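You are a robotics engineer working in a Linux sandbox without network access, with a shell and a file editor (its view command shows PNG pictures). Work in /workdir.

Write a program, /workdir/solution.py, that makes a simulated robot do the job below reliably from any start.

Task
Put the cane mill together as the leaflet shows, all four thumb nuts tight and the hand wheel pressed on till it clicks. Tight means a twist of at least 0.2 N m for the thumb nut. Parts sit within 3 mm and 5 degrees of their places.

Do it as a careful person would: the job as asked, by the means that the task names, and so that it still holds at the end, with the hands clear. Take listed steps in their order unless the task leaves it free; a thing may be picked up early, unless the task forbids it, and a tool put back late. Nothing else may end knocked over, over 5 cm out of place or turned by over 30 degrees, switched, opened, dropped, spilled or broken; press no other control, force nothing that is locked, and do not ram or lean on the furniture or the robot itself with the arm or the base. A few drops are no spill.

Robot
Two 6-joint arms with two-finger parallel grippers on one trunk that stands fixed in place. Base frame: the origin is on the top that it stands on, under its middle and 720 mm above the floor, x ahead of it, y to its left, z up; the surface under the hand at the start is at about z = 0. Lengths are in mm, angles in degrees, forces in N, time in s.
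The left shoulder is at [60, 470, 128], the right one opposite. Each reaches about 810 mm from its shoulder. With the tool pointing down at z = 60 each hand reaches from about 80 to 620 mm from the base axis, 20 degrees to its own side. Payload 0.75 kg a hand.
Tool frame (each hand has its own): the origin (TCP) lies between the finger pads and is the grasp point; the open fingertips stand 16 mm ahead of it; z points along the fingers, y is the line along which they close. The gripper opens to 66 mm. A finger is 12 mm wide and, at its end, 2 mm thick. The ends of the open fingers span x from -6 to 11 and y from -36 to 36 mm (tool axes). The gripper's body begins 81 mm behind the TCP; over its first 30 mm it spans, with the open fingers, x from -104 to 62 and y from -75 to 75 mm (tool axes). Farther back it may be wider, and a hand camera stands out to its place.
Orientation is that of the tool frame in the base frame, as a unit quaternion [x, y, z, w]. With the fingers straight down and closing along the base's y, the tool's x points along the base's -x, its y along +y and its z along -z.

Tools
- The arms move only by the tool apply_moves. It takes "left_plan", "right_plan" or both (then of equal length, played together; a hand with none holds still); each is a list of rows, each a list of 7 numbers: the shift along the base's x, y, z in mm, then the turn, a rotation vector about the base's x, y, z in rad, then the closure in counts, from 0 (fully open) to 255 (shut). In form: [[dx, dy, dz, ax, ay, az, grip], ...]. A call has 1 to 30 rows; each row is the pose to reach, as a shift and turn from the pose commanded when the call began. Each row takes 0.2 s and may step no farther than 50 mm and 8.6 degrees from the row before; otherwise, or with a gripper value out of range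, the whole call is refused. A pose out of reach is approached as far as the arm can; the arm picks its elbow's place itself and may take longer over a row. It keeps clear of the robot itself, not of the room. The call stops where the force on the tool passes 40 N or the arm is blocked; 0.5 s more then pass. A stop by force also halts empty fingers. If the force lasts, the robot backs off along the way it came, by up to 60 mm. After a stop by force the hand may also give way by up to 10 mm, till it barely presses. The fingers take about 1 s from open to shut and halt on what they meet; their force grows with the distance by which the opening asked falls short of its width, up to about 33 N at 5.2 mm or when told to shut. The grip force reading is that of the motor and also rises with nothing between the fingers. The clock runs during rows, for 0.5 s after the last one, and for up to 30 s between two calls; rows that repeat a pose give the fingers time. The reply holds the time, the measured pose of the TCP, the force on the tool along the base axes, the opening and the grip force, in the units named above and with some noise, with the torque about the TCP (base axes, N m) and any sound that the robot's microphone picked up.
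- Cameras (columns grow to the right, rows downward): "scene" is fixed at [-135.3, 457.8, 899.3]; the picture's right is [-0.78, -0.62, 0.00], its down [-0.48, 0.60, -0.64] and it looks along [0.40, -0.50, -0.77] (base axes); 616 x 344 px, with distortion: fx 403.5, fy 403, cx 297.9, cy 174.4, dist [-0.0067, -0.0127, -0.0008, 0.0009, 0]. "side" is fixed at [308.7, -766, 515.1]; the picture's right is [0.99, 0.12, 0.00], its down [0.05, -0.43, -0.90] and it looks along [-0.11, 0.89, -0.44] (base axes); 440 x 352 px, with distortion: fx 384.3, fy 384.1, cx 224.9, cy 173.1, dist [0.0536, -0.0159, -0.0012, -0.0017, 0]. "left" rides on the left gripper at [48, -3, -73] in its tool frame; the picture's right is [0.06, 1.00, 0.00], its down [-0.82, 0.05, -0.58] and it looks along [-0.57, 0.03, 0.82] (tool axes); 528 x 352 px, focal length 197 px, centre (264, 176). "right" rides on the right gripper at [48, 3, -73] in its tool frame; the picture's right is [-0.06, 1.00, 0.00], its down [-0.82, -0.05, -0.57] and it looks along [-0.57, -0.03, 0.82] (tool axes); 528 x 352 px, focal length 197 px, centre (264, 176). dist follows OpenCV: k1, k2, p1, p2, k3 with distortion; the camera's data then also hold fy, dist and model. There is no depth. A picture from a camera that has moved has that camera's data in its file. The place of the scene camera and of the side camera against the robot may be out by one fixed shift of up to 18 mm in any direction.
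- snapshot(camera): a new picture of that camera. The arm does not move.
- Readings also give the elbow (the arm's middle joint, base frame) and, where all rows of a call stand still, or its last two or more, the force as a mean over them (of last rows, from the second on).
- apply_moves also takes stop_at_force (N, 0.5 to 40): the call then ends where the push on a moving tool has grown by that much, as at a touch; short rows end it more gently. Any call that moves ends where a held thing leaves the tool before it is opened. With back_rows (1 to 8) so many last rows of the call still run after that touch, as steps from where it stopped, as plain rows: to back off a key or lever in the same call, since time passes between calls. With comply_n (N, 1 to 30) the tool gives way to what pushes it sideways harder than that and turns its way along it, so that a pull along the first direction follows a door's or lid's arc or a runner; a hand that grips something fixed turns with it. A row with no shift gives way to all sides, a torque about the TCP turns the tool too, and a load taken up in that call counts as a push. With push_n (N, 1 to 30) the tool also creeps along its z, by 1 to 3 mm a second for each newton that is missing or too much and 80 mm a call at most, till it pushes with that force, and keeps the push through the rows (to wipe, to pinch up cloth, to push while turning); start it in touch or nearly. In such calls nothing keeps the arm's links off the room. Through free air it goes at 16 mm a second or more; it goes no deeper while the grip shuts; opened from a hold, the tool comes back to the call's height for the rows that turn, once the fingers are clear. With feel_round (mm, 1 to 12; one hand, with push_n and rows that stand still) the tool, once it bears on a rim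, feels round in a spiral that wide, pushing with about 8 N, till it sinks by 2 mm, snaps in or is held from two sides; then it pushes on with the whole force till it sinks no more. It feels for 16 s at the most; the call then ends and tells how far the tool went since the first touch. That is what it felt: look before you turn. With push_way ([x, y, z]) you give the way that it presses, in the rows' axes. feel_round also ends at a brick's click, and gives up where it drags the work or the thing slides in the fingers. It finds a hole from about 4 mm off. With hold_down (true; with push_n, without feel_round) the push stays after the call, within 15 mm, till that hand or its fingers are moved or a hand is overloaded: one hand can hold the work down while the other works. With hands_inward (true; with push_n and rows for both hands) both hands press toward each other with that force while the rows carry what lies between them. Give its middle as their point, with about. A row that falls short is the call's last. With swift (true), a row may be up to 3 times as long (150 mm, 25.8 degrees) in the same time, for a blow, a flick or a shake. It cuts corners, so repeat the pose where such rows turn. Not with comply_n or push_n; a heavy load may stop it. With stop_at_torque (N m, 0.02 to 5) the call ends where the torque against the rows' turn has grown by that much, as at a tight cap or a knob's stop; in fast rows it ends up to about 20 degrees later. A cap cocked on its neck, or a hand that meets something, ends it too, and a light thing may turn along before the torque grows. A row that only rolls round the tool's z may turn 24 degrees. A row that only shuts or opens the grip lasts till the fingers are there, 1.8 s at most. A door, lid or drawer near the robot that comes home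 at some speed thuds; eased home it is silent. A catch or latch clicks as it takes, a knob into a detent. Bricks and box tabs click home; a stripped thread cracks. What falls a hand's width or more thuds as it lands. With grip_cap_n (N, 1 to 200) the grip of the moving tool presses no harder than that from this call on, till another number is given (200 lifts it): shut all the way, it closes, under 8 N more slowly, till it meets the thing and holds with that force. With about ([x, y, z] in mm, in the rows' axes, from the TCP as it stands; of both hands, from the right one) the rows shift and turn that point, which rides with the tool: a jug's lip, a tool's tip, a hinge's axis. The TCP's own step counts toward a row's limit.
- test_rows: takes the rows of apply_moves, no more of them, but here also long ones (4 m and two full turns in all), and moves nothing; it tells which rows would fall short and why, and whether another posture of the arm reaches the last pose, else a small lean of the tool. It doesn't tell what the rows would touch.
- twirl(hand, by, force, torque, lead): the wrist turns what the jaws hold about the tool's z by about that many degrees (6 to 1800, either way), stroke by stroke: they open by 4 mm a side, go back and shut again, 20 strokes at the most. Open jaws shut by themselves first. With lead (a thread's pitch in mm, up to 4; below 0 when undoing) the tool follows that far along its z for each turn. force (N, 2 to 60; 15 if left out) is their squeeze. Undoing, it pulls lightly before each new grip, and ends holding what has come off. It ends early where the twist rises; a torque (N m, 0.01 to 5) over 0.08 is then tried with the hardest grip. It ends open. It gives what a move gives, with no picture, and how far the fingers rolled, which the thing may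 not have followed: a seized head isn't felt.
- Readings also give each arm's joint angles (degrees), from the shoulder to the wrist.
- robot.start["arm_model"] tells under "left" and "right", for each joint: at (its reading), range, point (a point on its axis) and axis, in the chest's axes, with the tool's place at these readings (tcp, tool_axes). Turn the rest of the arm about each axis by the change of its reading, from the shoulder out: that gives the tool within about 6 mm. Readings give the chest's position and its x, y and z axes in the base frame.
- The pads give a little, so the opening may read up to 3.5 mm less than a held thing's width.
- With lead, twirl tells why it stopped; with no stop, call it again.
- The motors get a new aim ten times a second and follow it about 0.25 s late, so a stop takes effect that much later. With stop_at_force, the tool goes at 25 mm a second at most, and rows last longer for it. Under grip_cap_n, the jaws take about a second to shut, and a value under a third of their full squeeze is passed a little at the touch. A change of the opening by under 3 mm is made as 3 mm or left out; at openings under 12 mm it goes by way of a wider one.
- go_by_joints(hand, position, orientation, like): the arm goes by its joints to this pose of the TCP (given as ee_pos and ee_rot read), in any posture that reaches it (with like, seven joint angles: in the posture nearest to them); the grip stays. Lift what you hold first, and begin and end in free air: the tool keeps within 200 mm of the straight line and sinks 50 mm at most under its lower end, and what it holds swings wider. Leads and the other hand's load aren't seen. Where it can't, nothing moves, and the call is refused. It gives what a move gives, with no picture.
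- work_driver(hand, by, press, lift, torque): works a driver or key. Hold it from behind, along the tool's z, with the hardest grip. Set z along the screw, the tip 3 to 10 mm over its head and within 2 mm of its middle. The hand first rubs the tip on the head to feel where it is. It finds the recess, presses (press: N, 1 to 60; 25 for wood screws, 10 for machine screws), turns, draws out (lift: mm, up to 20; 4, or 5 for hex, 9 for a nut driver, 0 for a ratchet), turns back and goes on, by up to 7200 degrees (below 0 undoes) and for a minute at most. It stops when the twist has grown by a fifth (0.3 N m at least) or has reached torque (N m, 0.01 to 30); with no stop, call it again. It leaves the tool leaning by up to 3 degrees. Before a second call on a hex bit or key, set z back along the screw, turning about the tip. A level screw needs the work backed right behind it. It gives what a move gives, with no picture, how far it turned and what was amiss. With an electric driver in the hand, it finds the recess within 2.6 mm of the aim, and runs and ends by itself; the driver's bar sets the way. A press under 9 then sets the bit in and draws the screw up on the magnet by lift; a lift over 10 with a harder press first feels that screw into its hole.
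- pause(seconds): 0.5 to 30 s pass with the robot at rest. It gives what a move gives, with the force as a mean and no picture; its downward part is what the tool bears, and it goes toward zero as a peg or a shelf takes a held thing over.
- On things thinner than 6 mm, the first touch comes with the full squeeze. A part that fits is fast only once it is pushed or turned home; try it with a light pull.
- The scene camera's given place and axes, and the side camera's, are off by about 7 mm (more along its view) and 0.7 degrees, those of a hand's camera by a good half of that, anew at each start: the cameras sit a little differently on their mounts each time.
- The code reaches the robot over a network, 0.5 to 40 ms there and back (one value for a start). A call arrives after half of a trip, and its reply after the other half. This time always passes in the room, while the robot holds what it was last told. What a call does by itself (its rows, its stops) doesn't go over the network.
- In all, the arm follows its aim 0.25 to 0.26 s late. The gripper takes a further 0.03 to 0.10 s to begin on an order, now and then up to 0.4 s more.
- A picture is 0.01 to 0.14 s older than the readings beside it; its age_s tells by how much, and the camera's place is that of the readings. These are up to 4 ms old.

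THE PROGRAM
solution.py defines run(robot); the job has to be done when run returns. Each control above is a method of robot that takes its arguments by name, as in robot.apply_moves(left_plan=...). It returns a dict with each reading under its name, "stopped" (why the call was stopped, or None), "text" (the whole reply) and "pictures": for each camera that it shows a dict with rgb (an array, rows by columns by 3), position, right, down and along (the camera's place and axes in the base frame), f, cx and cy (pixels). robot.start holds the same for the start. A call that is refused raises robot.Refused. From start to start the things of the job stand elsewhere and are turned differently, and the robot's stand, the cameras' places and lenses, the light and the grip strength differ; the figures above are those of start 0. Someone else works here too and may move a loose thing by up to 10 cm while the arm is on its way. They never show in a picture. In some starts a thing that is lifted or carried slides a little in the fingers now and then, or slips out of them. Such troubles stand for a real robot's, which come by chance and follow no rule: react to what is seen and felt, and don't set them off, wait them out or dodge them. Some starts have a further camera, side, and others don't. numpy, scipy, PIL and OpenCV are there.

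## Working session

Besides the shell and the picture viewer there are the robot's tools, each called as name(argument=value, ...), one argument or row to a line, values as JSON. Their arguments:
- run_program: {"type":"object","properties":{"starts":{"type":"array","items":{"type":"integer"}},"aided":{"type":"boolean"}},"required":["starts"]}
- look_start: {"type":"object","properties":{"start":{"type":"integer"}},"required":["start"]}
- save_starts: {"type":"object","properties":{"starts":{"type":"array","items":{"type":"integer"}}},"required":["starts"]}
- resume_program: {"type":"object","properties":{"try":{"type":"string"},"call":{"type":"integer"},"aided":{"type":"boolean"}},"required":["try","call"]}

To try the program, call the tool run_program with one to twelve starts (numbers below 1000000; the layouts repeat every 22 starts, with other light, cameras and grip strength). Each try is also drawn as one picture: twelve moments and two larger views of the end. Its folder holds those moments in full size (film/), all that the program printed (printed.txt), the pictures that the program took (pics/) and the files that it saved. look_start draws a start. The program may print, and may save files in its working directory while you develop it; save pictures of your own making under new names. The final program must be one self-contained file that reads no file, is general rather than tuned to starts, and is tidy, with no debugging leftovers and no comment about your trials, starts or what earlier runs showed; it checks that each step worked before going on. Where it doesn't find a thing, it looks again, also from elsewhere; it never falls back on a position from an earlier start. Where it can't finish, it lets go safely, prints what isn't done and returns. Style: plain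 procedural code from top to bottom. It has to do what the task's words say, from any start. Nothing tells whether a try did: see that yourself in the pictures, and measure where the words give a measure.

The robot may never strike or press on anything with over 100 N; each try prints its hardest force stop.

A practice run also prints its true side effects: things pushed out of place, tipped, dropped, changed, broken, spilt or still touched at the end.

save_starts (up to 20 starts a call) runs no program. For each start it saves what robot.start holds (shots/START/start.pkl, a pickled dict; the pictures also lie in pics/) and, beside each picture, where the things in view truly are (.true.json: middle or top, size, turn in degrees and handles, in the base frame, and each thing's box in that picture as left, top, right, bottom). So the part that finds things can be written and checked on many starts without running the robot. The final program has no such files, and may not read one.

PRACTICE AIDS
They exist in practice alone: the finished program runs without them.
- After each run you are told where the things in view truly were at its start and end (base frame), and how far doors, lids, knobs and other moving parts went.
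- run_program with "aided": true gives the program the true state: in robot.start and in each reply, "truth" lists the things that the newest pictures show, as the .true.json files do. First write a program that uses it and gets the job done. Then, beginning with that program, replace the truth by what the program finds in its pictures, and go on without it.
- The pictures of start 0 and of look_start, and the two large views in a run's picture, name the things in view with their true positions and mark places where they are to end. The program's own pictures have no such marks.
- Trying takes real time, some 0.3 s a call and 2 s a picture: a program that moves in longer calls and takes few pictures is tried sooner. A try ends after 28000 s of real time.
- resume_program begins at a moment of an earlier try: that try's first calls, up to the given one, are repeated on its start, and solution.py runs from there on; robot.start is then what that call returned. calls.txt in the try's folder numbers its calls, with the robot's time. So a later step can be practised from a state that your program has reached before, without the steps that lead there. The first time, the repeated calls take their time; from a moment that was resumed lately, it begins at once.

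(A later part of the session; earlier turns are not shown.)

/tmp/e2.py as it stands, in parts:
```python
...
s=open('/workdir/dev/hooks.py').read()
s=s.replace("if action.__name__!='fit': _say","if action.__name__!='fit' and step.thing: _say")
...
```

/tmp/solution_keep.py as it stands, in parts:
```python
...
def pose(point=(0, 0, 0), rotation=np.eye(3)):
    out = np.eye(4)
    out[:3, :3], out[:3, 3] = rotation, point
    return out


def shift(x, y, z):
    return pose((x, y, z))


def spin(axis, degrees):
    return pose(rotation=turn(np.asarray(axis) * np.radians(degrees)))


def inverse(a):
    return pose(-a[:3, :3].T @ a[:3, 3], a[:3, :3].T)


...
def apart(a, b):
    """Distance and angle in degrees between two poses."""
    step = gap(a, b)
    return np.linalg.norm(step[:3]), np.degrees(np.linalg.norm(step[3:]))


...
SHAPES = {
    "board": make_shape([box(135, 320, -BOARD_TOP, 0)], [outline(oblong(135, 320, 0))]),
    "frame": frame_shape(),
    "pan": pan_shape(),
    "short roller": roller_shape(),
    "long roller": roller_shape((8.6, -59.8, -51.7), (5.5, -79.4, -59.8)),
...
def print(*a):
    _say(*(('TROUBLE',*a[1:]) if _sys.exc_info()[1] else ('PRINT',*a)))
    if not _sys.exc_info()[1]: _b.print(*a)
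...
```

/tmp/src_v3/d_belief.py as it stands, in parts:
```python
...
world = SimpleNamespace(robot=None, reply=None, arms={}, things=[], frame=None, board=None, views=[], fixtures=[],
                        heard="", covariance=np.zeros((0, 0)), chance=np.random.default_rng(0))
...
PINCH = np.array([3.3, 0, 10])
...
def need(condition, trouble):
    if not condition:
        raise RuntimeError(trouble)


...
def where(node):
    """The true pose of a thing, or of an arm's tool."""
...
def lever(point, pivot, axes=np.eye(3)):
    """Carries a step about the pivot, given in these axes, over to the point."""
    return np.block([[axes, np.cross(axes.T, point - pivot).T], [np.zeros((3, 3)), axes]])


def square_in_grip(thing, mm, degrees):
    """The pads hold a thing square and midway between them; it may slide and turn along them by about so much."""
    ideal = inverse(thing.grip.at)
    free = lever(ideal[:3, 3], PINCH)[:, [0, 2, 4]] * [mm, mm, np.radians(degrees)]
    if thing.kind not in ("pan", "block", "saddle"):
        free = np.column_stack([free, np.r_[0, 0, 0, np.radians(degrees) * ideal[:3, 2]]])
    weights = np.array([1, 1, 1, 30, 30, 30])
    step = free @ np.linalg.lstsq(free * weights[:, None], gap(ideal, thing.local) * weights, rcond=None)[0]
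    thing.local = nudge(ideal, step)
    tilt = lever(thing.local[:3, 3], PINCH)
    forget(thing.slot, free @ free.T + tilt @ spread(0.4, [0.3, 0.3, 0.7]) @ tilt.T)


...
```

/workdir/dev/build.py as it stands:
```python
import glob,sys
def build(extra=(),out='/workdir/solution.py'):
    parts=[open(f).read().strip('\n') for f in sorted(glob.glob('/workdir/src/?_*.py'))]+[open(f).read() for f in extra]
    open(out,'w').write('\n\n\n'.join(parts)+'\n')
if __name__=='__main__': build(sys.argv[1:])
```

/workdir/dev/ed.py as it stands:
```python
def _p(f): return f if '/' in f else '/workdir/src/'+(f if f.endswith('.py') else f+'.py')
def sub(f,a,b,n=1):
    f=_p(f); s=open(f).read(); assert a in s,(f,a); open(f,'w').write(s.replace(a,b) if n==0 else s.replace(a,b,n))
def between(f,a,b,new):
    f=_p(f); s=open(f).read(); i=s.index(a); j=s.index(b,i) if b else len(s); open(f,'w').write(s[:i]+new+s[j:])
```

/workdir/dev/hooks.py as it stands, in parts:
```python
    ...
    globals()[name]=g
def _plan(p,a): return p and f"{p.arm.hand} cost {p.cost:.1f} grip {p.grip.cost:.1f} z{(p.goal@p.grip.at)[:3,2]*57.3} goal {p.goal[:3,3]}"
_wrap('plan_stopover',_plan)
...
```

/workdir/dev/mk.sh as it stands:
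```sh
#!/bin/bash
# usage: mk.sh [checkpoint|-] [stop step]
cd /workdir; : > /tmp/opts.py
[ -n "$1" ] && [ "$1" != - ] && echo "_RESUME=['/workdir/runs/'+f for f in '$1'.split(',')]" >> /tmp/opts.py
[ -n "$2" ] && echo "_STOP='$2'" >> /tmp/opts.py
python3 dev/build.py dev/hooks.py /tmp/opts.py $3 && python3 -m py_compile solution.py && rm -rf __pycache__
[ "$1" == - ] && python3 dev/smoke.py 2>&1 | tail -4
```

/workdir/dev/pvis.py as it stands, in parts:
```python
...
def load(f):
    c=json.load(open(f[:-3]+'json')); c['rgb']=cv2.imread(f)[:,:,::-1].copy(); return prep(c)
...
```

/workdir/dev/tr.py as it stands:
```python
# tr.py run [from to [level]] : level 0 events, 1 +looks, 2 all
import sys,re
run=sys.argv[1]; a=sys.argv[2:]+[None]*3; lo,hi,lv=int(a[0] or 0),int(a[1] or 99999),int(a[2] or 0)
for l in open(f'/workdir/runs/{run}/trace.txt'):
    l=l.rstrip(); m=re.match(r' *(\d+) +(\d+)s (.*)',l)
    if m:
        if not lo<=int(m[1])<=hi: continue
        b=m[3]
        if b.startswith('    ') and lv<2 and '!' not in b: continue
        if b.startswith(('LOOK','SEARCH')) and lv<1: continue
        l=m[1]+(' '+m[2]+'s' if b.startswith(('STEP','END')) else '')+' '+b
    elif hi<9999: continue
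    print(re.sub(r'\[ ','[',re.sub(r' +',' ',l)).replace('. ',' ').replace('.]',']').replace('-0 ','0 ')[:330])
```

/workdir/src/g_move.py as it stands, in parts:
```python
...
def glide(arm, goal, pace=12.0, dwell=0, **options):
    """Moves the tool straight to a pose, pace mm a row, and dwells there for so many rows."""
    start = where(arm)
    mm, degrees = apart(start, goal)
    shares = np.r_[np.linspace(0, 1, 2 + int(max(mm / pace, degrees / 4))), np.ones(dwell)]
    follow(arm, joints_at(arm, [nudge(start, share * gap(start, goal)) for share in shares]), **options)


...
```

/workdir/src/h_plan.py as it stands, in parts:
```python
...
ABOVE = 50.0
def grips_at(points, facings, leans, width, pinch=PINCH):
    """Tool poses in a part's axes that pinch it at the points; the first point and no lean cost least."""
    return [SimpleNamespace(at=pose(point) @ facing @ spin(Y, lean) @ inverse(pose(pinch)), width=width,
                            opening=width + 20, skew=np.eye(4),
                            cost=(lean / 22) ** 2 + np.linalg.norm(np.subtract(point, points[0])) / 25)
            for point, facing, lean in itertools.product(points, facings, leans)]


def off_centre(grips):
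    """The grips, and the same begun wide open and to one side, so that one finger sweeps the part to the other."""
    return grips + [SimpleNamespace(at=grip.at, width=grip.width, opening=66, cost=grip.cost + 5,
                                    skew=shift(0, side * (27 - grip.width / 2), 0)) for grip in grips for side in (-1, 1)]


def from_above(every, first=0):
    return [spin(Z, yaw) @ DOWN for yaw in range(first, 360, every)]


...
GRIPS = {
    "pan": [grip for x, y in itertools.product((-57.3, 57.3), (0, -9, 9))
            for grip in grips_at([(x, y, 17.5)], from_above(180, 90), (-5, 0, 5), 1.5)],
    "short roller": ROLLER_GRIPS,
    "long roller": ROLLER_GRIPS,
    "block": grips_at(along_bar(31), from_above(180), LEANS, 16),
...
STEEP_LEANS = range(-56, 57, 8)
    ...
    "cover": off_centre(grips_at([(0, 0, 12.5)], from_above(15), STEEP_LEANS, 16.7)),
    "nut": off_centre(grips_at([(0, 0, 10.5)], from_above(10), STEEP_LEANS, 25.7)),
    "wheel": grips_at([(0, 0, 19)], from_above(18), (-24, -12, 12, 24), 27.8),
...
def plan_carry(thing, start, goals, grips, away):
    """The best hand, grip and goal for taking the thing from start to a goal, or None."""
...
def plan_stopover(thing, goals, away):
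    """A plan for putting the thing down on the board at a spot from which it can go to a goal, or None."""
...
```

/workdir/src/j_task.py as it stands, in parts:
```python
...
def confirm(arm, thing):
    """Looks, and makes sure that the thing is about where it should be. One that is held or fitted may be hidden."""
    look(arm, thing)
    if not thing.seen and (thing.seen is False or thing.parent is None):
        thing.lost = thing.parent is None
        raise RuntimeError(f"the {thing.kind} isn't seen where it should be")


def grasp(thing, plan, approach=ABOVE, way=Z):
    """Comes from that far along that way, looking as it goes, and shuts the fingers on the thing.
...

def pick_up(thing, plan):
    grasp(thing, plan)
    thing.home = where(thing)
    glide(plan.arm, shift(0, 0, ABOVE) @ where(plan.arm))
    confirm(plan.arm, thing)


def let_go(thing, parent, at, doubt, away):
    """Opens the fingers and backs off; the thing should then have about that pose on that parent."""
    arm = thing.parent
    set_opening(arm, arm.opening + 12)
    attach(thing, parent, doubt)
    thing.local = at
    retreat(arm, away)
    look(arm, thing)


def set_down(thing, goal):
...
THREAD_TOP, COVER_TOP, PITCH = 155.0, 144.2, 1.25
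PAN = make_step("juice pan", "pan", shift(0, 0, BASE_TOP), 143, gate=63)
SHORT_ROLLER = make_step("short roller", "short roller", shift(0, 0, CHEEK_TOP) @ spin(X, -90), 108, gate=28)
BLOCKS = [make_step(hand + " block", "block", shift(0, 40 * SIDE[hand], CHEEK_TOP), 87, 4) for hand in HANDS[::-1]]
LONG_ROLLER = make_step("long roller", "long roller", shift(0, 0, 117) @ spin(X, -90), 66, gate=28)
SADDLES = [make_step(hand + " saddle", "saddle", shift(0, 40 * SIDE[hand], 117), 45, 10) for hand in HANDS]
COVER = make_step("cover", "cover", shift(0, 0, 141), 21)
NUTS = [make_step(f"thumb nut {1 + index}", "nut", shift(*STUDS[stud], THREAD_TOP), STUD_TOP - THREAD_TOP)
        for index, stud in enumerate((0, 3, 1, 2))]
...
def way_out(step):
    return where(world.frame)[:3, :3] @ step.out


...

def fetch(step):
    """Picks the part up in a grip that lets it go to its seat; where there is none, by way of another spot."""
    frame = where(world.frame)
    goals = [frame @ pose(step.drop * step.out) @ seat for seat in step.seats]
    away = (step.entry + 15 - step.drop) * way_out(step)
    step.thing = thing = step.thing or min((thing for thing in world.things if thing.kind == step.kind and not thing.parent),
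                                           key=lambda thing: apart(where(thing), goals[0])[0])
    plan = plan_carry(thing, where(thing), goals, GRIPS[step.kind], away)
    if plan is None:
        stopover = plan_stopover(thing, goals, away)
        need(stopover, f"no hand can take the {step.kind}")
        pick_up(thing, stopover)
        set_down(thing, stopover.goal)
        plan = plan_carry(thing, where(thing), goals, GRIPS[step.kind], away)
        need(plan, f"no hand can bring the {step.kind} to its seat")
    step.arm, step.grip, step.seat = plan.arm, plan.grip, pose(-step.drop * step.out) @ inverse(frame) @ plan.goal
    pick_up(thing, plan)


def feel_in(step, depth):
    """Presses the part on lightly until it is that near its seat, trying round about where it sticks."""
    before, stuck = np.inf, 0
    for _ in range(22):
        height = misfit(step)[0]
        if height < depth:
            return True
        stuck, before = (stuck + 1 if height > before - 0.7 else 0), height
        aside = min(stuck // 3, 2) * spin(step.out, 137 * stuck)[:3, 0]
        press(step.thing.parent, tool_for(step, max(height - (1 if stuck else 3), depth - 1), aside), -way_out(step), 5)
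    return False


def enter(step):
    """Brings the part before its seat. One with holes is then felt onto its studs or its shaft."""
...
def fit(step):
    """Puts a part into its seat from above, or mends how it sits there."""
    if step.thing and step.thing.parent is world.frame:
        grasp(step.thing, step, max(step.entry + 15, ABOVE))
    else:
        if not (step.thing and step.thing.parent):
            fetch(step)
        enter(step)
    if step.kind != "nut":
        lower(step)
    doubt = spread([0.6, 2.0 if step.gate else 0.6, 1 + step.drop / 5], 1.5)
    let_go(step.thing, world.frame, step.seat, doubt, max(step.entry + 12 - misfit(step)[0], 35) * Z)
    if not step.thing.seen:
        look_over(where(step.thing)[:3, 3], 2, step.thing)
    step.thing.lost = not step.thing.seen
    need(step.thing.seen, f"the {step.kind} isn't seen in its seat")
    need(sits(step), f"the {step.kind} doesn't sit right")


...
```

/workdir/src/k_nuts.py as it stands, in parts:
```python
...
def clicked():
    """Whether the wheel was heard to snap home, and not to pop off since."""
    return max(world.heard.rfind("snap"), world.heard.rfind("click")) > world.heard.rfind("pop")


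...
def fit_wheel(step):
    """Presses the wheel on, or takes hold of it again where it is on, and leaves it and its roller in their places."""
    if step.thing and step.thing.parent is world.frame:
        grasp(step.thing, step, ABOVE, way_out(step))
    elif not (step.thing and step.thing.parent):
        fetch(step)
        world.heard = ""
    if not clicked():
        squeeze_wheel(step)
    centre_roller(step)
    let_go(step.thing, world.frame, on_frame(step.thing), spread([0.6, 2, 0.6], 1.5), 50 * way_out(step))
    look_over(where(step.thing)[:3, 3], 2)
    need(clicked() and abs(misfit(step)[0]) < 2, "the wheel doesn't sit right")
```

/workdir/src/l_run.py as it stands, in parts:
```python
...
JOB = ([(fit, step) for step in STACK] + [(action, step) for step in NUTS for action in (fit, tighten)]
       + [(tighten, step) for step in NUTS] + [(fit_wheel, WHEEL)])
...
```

```bash
cd /workdir/dev; python3 - <<'EOF'
from ed import *
between('h_plan.py','def off_centre(','def from_above','''def skewed(grips):
    """The grips, also begun wide open and to one side, or tipped sideways; the shutting fingers right the part."""
    return [SimpleNamespace(at=grip.at, width=grip.width, opening=66 if side else grip.opening,
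                            cost=grip.cost + 5 * abs(side) + 7 * abs(tip),
                            skew=pose(PINCH) @ spin(X, 10 * tip) @ pose(side * (27 - grip.width / 2) * Y - PINCH))
            for grip, side, tip in itertools.product(grips, (0, -1, 1), (0, -1, 1))]


''')
sub('h_plan.py','off_centre(','skewed(',0)
sub('h_plan.py','grips_at([(0, 0, 10.5)], from_above(10), STEEP_LEANS, 25.7)','grips_at([(0, 0, 13)], from_above(12), STEEP_LEANS, 25.7)')
sub('h_plan.py','"cover": skewed(grips_at([(0, 0, 12.5)], from_above(15), STEEP_LEANS, 16.7))','"cover": skewed(GRIPS["cover"])')
sub('d_belief.py','''free = lever(ideal[:3, 3], PINCH)[:, [0, 2, 4]] * [mm, mm, np.radians(degrees)]''','''free = lever(ideal[:3, 3], PINCH)[:, [0, 2, 3, 4]] * [mm, mm, thing.grip.skew[1, 2], np.radians(degrees)]''')
between('j_task.py','def pick_up(','def let_go','''def pick_up(thing, plan, home):
    """Lifts the thing; home is where it goes if it has to be put down."""
    thing.home = home
    grasp(thing, plan)
    glide(plan.arm, shift(0, 0, ABOVE) @ where(plan.arm))
    confirm(plan.arm, thing)


''')
between('j_task.py','def fetch(','def feel_in','''def fetch(step):
    """Picks the part up in a grip that lets it go to its seat; where there is none, by way of another spot."""
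    if step.thing and step.thing.parent and step.thing.grip is step.grip:
        return
    frame, step.grip = where(world.frame), None
    goals = [frame @ pose(step.drop * step.out) @ seat for seat in step.seats]
    away = (step.entry + 15 - step.drop) * way_out(step)
    loose = [thing for thing in world.things if thing.kind == step.kind and not thing.parent]
    step.thing = thing = step.thing or min(loose, key=lambda thing: apart(where(thing), goals[0])[0])
    for _ in range(3):
        if thing.parent:
            set_down(thing, thing.home)
        plan = plan_carry(thing, where(thing), goals, GRIPS[step.kind], away)
        if plan:
            step.arm, step.grip, step.seat = plan.arm, plan.grip, pose(-step.drop * step.out) @ inverse(frame) @ plan.goal
            return pick_up(thing, plan, where(thing))
        stopover = plan_stopover(thing, goals, away)
        need(stopover, f"no hand can take the {step.kind}")
        pick_up(thing, stopover, stopover.goal)
    raise RuntimeError(f"no hand can bring the {step.kind} to its seat")


''')
sub('j_task.py','''        if not (step.thing and step.thing.parent):
            fetch(step)
        enter(step)''','''        fetch(step)
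        enter(step)''')
sub('k_nuts.py','''    elif not (step.thing and step.thing.parent):
        fetch(step)
        world.heard = ""
''','''    elif not (step.thing and step.thing.parent and clicked()):
        fetch(step)
        world.heard = ""
''')
EOF
cat > t22.py <<'EOF'
exec(open('t19.py').read().split("for f in sys")[0])
for f in sys.argv[3:]:
    vars(world).update(pickle.load(open(sorted(glob.glob(f'/workdir/runs/{f}/cp*.pkl'),key=lambda n:int(n.split('cp')[-1][:-4]))[0],'rb'))[0])
    for t in world.things: t.shape=SHAPES[t.kind]
    for step in (PAN,SHORT_ROLLER,*BLOCKS,LONG_ROLLER,*SADDLES,COVER,*NUTS):
        frame=where(world.frame)
        thing=step.thing=min((t for t in world.things if t.kind==step.kind and not t.parent),key=lambda t:apart(where(t),frame@step.seat)[0])
        out=[plan(step,thing)] if step is BLOCKS[0] else []
        for x,y in ([(-104,0),(-110,-10),(-104,22)] if step is NUTS[3] else [(20,-115),(-20,-114)] if step is SADDLES[0] else []):
            thing.local=frame@shift(x,y,0); out.append(plan(step,thing))
        if out: print(f[-2:],step.kind,*out,flush=True)
        thing.parent=world.frame; thing.local=step.seat if step.kind!='nut' else shift(*step.seat[:2,3],COVER_TOP)
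EOF
(timeout 570 python3 t22.py 1 6 038_start14 038_start16 > /tmp/a.txt 2>&1 & timeout 570 python3 t22.py 2 6 038_start19 038_start23 > /tmp/b.txt 2>&1; wait); cat /tmp/a.txt /tmp/b.txt
```

```text
14 block 2
14 saddle SNONE[  20. -115.] SNONE[ -20. -114.][10s]
14 nut Sa16>2[42s] 23 8
16 block 2
16 saddle Sa33>10[10s] SNONE[ -20. -114.][8s]
16 nut SNONE[-104.    0.][18s] Sa38>2[38s] Sa23>2[32s]
19 block S6>5[9s]
19 saddle SNONE[  20. -115.][9s] SNONE[ -20. -114.][9s]
19 nut SNONE[-104.    0.][17s] Sa38>2[19s] SNONE[-104.   22.][14s]
23 block S6>5
23 saddle Sa29>7[9s] SNONE[ -20. -114.]
23 nut Sa35>2[30s] Sa16>2[25s] Sa22>2[34s]
```

```bash
cd /workdir/dev; python3 - <<'EOF'
from ed import *
sub('k_nuts.py','''    elif not (step.thing and step.thing.parent and clicked()):
        fetch(step)
        world.heard = ""
''','''    else:
        world.heard = world.heard if step.thing and step.thing.parent else ""
        fetch(step)
''')
sub('/workdir/dev/hooks.py',"grip {p.grip.cost:.1f}","grip {p.grip.cost:.1f} skew {p.grip.skew[1,3]:.0f},{p.grip.skew[1,2]*57:.0f}")
sub('/workdir/dev/hooks.py',"            del JOB","""            for s in _ALL:
                for o in (s,s.thing):
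                    if hasattr(o,'grip') and o.grip and not hasattr(o.grip,'skew'): o.grip.skew=np.eye(4); o.grip.opening=o.grip.width+20
            world.heard=getattr(world,'heard','')
            del JOB""")
EOF
./mk.sh 038_start14/cp209.pkl,038_start16/cp236.pkl,038_start19/cp662.pkl cover; grep -n "STEP" ../runs/038_start19/trace.txt | tail -3
```

```text
615: 557  941s STEP fit thumb nut 3
647: 586  961s STEP tighten thumb nut 3
728: 662 1045s STEP fit thumb nut 4
```

resume_program(
  try="038_start14",
  call=209,
)

```text
start 14: the program ran to its end; ended at 529 s after 122 calls; force stops 0; side effects: none; picture: runs/040_start14/film.png
truly, at the start (base frame, mm): cane mill frame middle [272.0, 26.0, 93.0], turned -87.0 degrees; short roller middle [105.0, 245.0, 35.0], turned 3.0 degrees; long roller middle [179.0, 247.0, 35.0], turned 3.0 degrees; juice pan middle [293.0, 187.0, 24.0], turned -87.0 degrees; nylon block middle [291.0, 317.0, 33.0], turned -87.0 degrees; brass saddle middle [310.0, -124.0, 24.0], turned -87.0 degrees; nylon block middle [294.0, 263.0, 33.0], turned -87.0 degrees; brass saddle middle [175.0, -131.0, 24.0], turned -87.0 degrees; mill cover middle [318.0, -227.0, 23.0], turned -87.0 degrees; thumb nut middle [125.0, 108.0, 20.0], turned -87.0 degrees; thumb nut middle [128.0, 49.0, 20.0], turned -87.0 degrees; thumb nut middle [131.0, -11.0, 20.0], turned -87.0 degrees; thumb nut middle [134.0, -71.0, 20.0], turned -87.0 degrees; hand wheel middle [175.0, -236.0, 41.0], turned -87.0 degrees; cane mill leaflet middle [499.0, 39.0, 333.0], turned -90.0 degrees; cane mill board middle [227.0, 24.0, 12.0], turned -87.0 degrees
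truly, at the end (base frame, mm): cane mill frame middle [272.0, 26.0, 93.0], turned -87.0 degrees; short roller middle [271.0, 33.0, 86.0], turned 3.0 degrees; long roller middle [271.0, 19.0, 128.0], turned 3.0 degrees; juice pan middle [270.0, 26.0, 44.0], turned -87.0 degrees; nylon block middle [269.0, 67.0, 108.0], turned -87.0 degrees; brass saddle middle [269.0, 67.0, 141.0], turned -87.0 degrees; nylon block middle [273.0, -14.0, 108.0], turned -87.0 degrees; brass saddle middle [273.0, -13.0, 141.0], turned 93.0 degrees; mill cover middle [318.0, -227.0, 23.0], turned -87.0 degrees; thumb nut middle [125.0, 109.0, 20.0], turned -87.0 degrees; thumb nut middle [128.0, 49.0, 20.0], turned -87.0 degrees; thumb nut middle [131.0, -11.0, 20.0], turned -87.0 degrees; thumb nut middle [134.0, -71.0, 20.0], turned -87.0 degrees; hand wheel middle [175.0, -236.0, 41.0], turned -87.0 degrees; cane mill leaflet middle [499.0, 39.0, 333.0], turned -90.0 degrees; cane mill board middle [227.0, 24.0, 12.0], turned -87.0 degrees
```

```bash
cd /workdir/dev; python3 tr.py 040_start14 209 400 1 | cut -c1-200 | head -50;  ./mk.sh 038_start14/cp209.pkl,038_start16/cp236.pkl,038_start19/cp662.pkl
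```

```text
209 160s STEP fit left saddle
209 PLAN_STOPOVER 38.7s right cost 14.4 grip 2.4 skew 0,0 z[-1.3 23.3 -52.3] goal [245.9 -133.8 11.9]
214 LOOK r fr+67 bo+82 co+76 sa+81 sa+76
219 LOOK r fr+64 co+74 sa+80 sa-8
219 TROUBLE the saddle isn't seen where it should be
224 FOUND_ON_WAY_IN 0.0s False [25.2 -149.9 0.6] t[-0.1 0.1] y0.0
228 LOOK r fr+67 bo+82 co+76 lo+55 bl+75
231 LOOK r fr+70 bo+83 wh+76 co+82 sa+82 nu+73 nu+73 nu+76 lo+53 bl+72
231 SEARCH 1.2s saddle 0.82 [260.6 -95.2 13.8] [0 0 1]
231 FIND_AGAIN 9.3s saddle [260.6 -95.2 12 ] [-18.3 -122.6 0.1] t[-0.1 0.1] y-3.8
231 PLAN_STOPOVER 39.0s right cost 19.0 grip 5.9 skew 19,0 z[-0.4 8 -56.7] goal [245.9 -133.8 11.9]
234 LOOK r fr+56 bo+79 wh+75 co+78 sa+81 nu+81 sa+62
238 LOOK r fr+55 bo+79 wh+71 sa+82 nu+76 sa+69
245 LOOK r fr+62 wh+73 co+78 sa-45 sa+64* sa[-16.7 -144.6 47.5] t[1.2 0.3] y-3.6
245 PICK_UP 19.7s None saddle right cost 19.0 grip 5.9 skew 19,0 z[-0.4 8 -56.7] goal [245.9 -133.8 11.9] slip [3.1 0.1 -0.2 0 -1.2 -0.3]
248 LOOK r bo+83 wh+79 co+81 sa+82 sa+60* sa[-34.7 -163.1 50 ] t[1 0.6] y89.2
260 LOOK r bo+82 wh+79 co+81 sa+80 sa+78
260 LET_GO 2.8s saddle True [-34.5 -158.2 0.4] t[0 0.1] y-89.9 frame [272.1 28.2 12 ]
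265 LOOK l bo+83 wh+81 co+80 sa+79 sa+79
269 LOOK l bo+81 wh+80 co+79 sa+78 sa+78
282 LOOK l bo+81 wh+75 co+80 sa+80 sa+75* sa[-33.7 -159.1 57 ] t[-0.4 0.7] y-89.3
282 PICK_UP 18.4s None saddle left cost 8.7 grip 0.9 skew 0,0 z[-15.8 -0.8 -55.1] goal [270 67.9 139.1] slip [-0.6 0 0.2 0 -0.3 -0.4]
284 LOOK l fr+70 bo+81 sa+73 nu+85 nu+82 sh-64 lo+60 bl+71 sa+78* sa[-0.3 33.5 183.6] t[0.1 -0.1] y1.2
288 LOOK l fr+72 bo+79 sa+72 nu+77 sh-64 lo+61 bl+73 sa+78* sa[0.5 39.7 169.3] t[-0.1 -0.2] y-0.2
292 LOOK l fr+68 bo+78 sa+70 nu+72 sh+72 lo+64 bl+71 sa+75* sa[0 40 153.2] t[0.1 0.2] y-0.2
295 LOOK l fr+72 bo+80 sh+65 lo+58 bl+69 sa+74* sa[-0.7 40.6 126.2] t[0 -0.1] y0.1
301 LOOK l fr+74 bo+77 sa+66 nu+75 sh+64 lo+60 bl+70 sa+79
301 LET_GO 3.2s saddle True [-0.7 40.2 117 ] t[-0.9 0.7] y0.1 frame [272 27.8 11.9]
301 342s STEP fit right saddle
306 LOOK r bo+81 wh+75 co+75 sa+80 nu+79 nu+81
308 LOOK r bo+81 wh+74 sa+82 nu+79 nu+79
313 LOOK r bo+80 wh+74 sa+74* nu+80 nu+82 sa[-105.6 -155.3 47.1] t[1.4 0.5] y0.9
313 PICK_UP 13.7s None saddle right cost 3.4 grip 0.9 skew 0,0 z[7.9 0.4 -56.7] goal [274.2 -12.1 138.9] slip [-1.3 0.2 -2.7 0 1.2 -0.6]
316 LOOK r fr+69 bo+79 co+76 sa+74* lo+64 bl-62 sa+75 sa[3.8 -32.1 174.1] t[1.3 -0.3] y-0.1
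319 LOOK r fr+69 bo+78 co+76 sa+74* lo+62 bl+68 sa+77 sa[-0.2 -39.5 169.3] t[-0.4 -0.1] y0.5
322 LOOK r fr+71 bo+78 wh+73 co+77 sa+76* lo+58 bl+70 sa+79 sa[0.4 -40.4 151.6] t[0.7 0.3] y-0.2
325 LOOK r fr+71 bo+77 wh+66 co+75 sa+74* bl+71 sa+80 sa[-0.7 -39.9 127.3] t[-0.2 0.2] y0.2
331 LOOK r fr+73 bo+82 co+76 sa+79 nu+56 lo+50 bl-62 sa+75
331 LET_GO 3.6s saddle True [0 -39.7 118.1] t[0.5 0.6] y0.2 frame [272.1 28.7 11.7]
331 376s STEP fit cover
331 376s END
```

resume_program(
  try="038_start19",
  call=662,
)

```text
start 19: the program ran to its end; ended at 1547 s after 413 calls; force stops 0; side effects: none; picture: runs/041_start19/film.png
truly, at the start (base frame, mm): cane mill frame middle [255.0, -12.0, 93.0], turned -93.0 degrees; short roller middle [111.0, 222.0, 35.0], turned -3.0 degrees; long roller middle [185.0, 217.0, 35.0], turned -3.0 degrees; juice pan middle [292.0, 146.0, 24.0], turned -93.0 degrees; nylon block middle [303.0, 276.0, 33.0], turned -93.0 degrees; brass saddle middle [277.0, -165.0, 24.0], turned -93.0 degrees; nylon block middle [301.0, 221.0, 33.0], turned -93.0 degrees; brass saddle middle [142.0, -159.0, 24.0], turned -93.0 degrees; mill cover middle [275.0, -268.0, 23.0], turned -93.0 degrees; thumb nut middle [117.0, 85.0, 20.0], turned -93.0 degrees; thumb nut middle [114.0, 25.0, 20.0], turned -93.0 degrees; thumb nut middle [111.0, -35.0, 20.0], turned -93.0 degrees; thumb nut middle [108.0, -95.0, 20.0], turned -93.0 degrees; hand wheel middle [132.0, -263.0, 41.0], turned -93.0 degrees; cane mill leaflet middle [511.0, 28.0, 333.0], turned -90.0 degrees; cane mill board middle [210.0, -10.0, 12.0], turned -93.0 degrees
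truly, at the end (base frame, mm): cane mill frame middle [254.0, -12.0, 93.0], turned -93.0 degrees; short roller middle [254.0, -6.0, 86.0], turned -3.0 degrees; long roller middle [254.0, -20.0, 128.0], turned -3.0 degrees; juice pan middle [254.0, -11.0, 44.0], turned -93.0 degrees; nylon block middle [256.0, 29.0, 108.0], turned -93.0 degrees; brass saddle middle [257.0, 27.0, 141.0], turned 87.0 degrees; nylon block middle [252.0, -53.0, 108.0], turned 87.0 degrees; brass saddle middle [252.0, -52.0, 141.0], turned -93.0 degrees; mill cover middle [256.0, -13.0, 164.0], turned 87.0 degrees; thumb nut middle [229.0, 29.0, 165.0], turned -145.0 degrees; thumb nut middle [283.0, 27.0, 165.0], turned -92.0 degrees; thumb nut middle [225.0, -51.0, 165.0], turned -140.0 degrees; thumb nut middle [279.0, -53.0, 165.0], turned 47.0 degrees; hand wheel middle [248.0, -100.0, 129.0], turned 177.0 degrees; cane mill board middle [209.0, -10.0, 12.0], turned -93.0 degrees
```

```bash
cd /workdir/dev; python3 tr.py 041_start19 662 790 1 | cut -c1-180 | head -30; python3 rep.py 041; python3 tr.py 041_start19 750 775 2 | cut -c1-150
```

```text
662 669s STEP fit thumb nut 4
667 LOOK l fr+79 bo+84 nu+77
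671 LOOK l bo+83 nu-8
671 TROUBLE the nut isn't seen where it should be
676 FOUND_ON_WAY_IN 0.0s False [-138.2 80.2 -0.1] ax[-0.3 0.1 57.3]
680 LOOK l fr+72 bo+73
684 LOOK l fr+74 bo+82
684 SEARCH 0.4s nut 0.78 [140.7 7.9 12.3] [0 0 1]
684 FIND_AGAIN 8.7s nut [140.7 7.9 12 ] [-115.5 15.7 -0.2] ax[-0.2 0 57.3]
684 PLAN_STOPOVER 33.8s left cost 22.8 grip 4.8 skew 0,0 z[-6.8 -42 -38.4] goal [250 166.1 12 ]
688 LOOK l fr+63 bo+80 wh+66 nu+81
691 LOOK l fr+67 wh+65 nu+77
696 l 5 [-5.4 -4 59 ] F [0 2 0] w 0.0 nu[-120.1 14.6 51.2] ax[0.8 0.4 57.3] ! row 5 (left hand): the held thing left the tool
696 TROUBLE the nut slipped out of the fingers
701 FOUND_ON_WAY_IN 0.0s False [-120.1 14.6 51.2] ax[0.8 0.4 57.3]
706 LOOK r fr+72 bo+83 co+66
710 LOOK r fr+71 bo+83 co+62 nu+75 nu+75 bl+74
710 SEARCH 0.4s nut 0.79 [141.4 8.7 10.6] [0 0 1]
710 FIND_AGAIN 11.7s nut [141.4 8.7 12 ] [-114.7 16.5 -0.4] ax[-0.2 0.1 57.3]
710 PLAN_STOPOVER 32.8s left cost 24.3 grip 7.5 skew -2,10 z[-14.8 -5.6 -55.1] goal [208.9 148.3 12.1]
715 LOOK l fr+79 bo+81 wh+77 nu+80
719 LOOK l fr+79 bo+81 wh+79 nu+75
727 LOOK l fr+80 wh+76 nu+74* nu[-113.9 17.1 48.6] ax[1.2 1.4 57.3]
727 PICK_UP 23.8s None nut left cost 24.3 grip 7.5 skew -2,10 z[-14.8 -5.6 -55.1] goal [208.9 148.3 12.1] slip [-0.2 -1.7 -2.4 8.9 -1.6 0 ]
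729 LOOK l fr+74 bo+76 nu+76* nu[-54.3 159.4 52.7] ax[-3 -0.6 57.2]
739 LOOK l fr+75 bo+81 nu+82
739 LET_GO 3.5s nut True [-55.4 159.4 -0.3] ax[-0.1 0.1 57.3] frame [255.1 -13.9 11.9]
743 LOOK l bo+81 nu+80
745 LOOK l bo+82 nu+76
751 LOOK l bo+81 nu+76* nu[-57.1 157.2 50.5] ax[0.1 1.3 57.3]
041_start19 1075 calls 1187s twist |31|20 39|24|42|17 38 wheel [ -0.7 -59.2 116.6]
    671 the nut isn't seen where it should be; 684 FIND_AGAIN 8.7s nut [140.7 7.9 12. ] [-115.5 15.7 -0.2] ax[-0.2 0. 57.3]; 696 the nut slipped out of the fingers; 710 FIND_AGAIN 11.7s nut [141.4 8.7 12. ] [-114.7 16.5 -0.4] ax[-0.2 0.1 57.3]; 1036 wheel: snap
750 l 5 [-0.3 -3.8 55.5] F [1 0 -5] w 25.5 nu[-55.6 157.3 48.8] ax[-0.2 0.3 57.3]
751 LOOK l bo+81 nu+76* nu[-57.1 157.2 50.5] ax[0.1 1.3 57.3]
751 PICK_UP 10.7s None nut left cost 2.1 grip 0.0 skew 0,0 z[-0.2 0.1 -57.3] goal [230.8 27.3 167.2] slip [0 0 -2.7 0 1.2 0 ]
752 l 18 [24.7 -126.3 119.7] F [-4 10 -3] w 25.5 nu[-23.1 35.5 175.6] ax[-0.1 0.1 57.3]
753 LOOK l fr+71 bo+82 co+67 nu+79 nu+74 nu+58* nu[-23.6 35.9 176.2] ax[0.9 0.2 57.3]
754 l 1 [-3.3 5.2 -4.9] F [4 -11 2] w 25.5 nu[-26.1 36.3 163 ] ax[0.1 -0.2 57.3]
755 l 1 [3 5.3 6.9] F [4 -11 2] w 25.5 nu[-27.4 40.4 170.1] ax[0.1 -0.1 57.3]
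756 LOOK l fr+72 bo+83 co+65 nu+79 nu+73 nu+63* nu[-27.3 40.1 169.8] ax[-0.1 -0.2 57.3]
757 l 1 [0.5 -0.7 -3 ] F [3 -11 3] w 25.5 push_n=5 nu[-27.2 39.5 164.9] ax[-0.1 0.2 57.3]
758 l 1 [0.4 0.2 -6.3] F [2 -10 6] w 25.5 push_n=5 nu[-27.2 39.9 161.4] ax[0 0.3 57.3]
759 l 1 [-0.2 -1.6 -15.9] F [0 -2 7] w 25.5 push_n=5 nu[-27.6 40 154.1] ax[0.2 -0.3 57.3]
760 LOOK l fr+74 bo+82 nu+77 nu+79 nu+69* nu[-27.9 39.8 154 ] ax[1.4 -0.1 57.3]
761 l 1 [0.1 -0.7 7.7] F [-2 6 -3] w 37.4 nu[-28.2 41.1 152.1] ax[1.6 -0.9 57.3]
762 l 1 [-0.4 -2.5 8 ] F [-3 8 -3] w 37.4 [234.7 26.4 193.7]
763 l 1 [-1.3 -1.6 5.9] F [-3 10 -3] w 37.4 [233.7 24.6 199.3]
764 l 2 [-1.1 1.6 30.2] F [-2 2 -4] w 37.4 [234.8 24.5 221.8]
765 LOOK l fr+74 bo+82 co+62 nu+79 nu+76 nu+75
765 LET_GO 2.9s nut True [-27.3 39.9 154.2] ax[-0.9 -0.7 57.3] frame [255.3 -14.5 11.9]
765 846s STEP tighten thumb nut 4
765 PLAN_STROKES 0.3s left (-150, 150)
766 l 1 [2.7 -1.4 -2.7] F [-4 8 -4] w 37.4 [234.9 23.4 224.7]
767 l 16 [-2.3 6.4 -2.7] F [3 -9 2] w 37.4 [233.1 26.9 219 ]
768 go_by l 1 [0 0 0] F [-1 2 0] w 37.4 [233.3 27 214.3]
769 l 1 [0 0 -0] F [1 0 2] w 37.4 [233.4 27.3 214 ]
770 l 1 [0 0 -0] F [0 0 1] w 37.4 [233.5 27.4 213.1]
771 l 1 [0 0 -0] F [1 -2 3] w 37.4 [232.3 27 211 ]
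772 l 1 [0 0 -0] F [0 -2 1] w 37.4 [232.3 27.1 210.9]
772 TWIST 1.1s 0.11
773 LOOK l bo+83 co+70 nu+76
774 l 2 [-4 1.7 -9.8] F [4 -10 2] w 37.4 [230.7 27.5 193.5]
775 l 1 [0.6 -2.3 8.1] F [0 -1 -3] w 37.4 [230.6 26.7 198.2]
```

```bash
cd /workdir/dev; ./mk.sh -
```

```text
undefined: set()
smoke ok []
```

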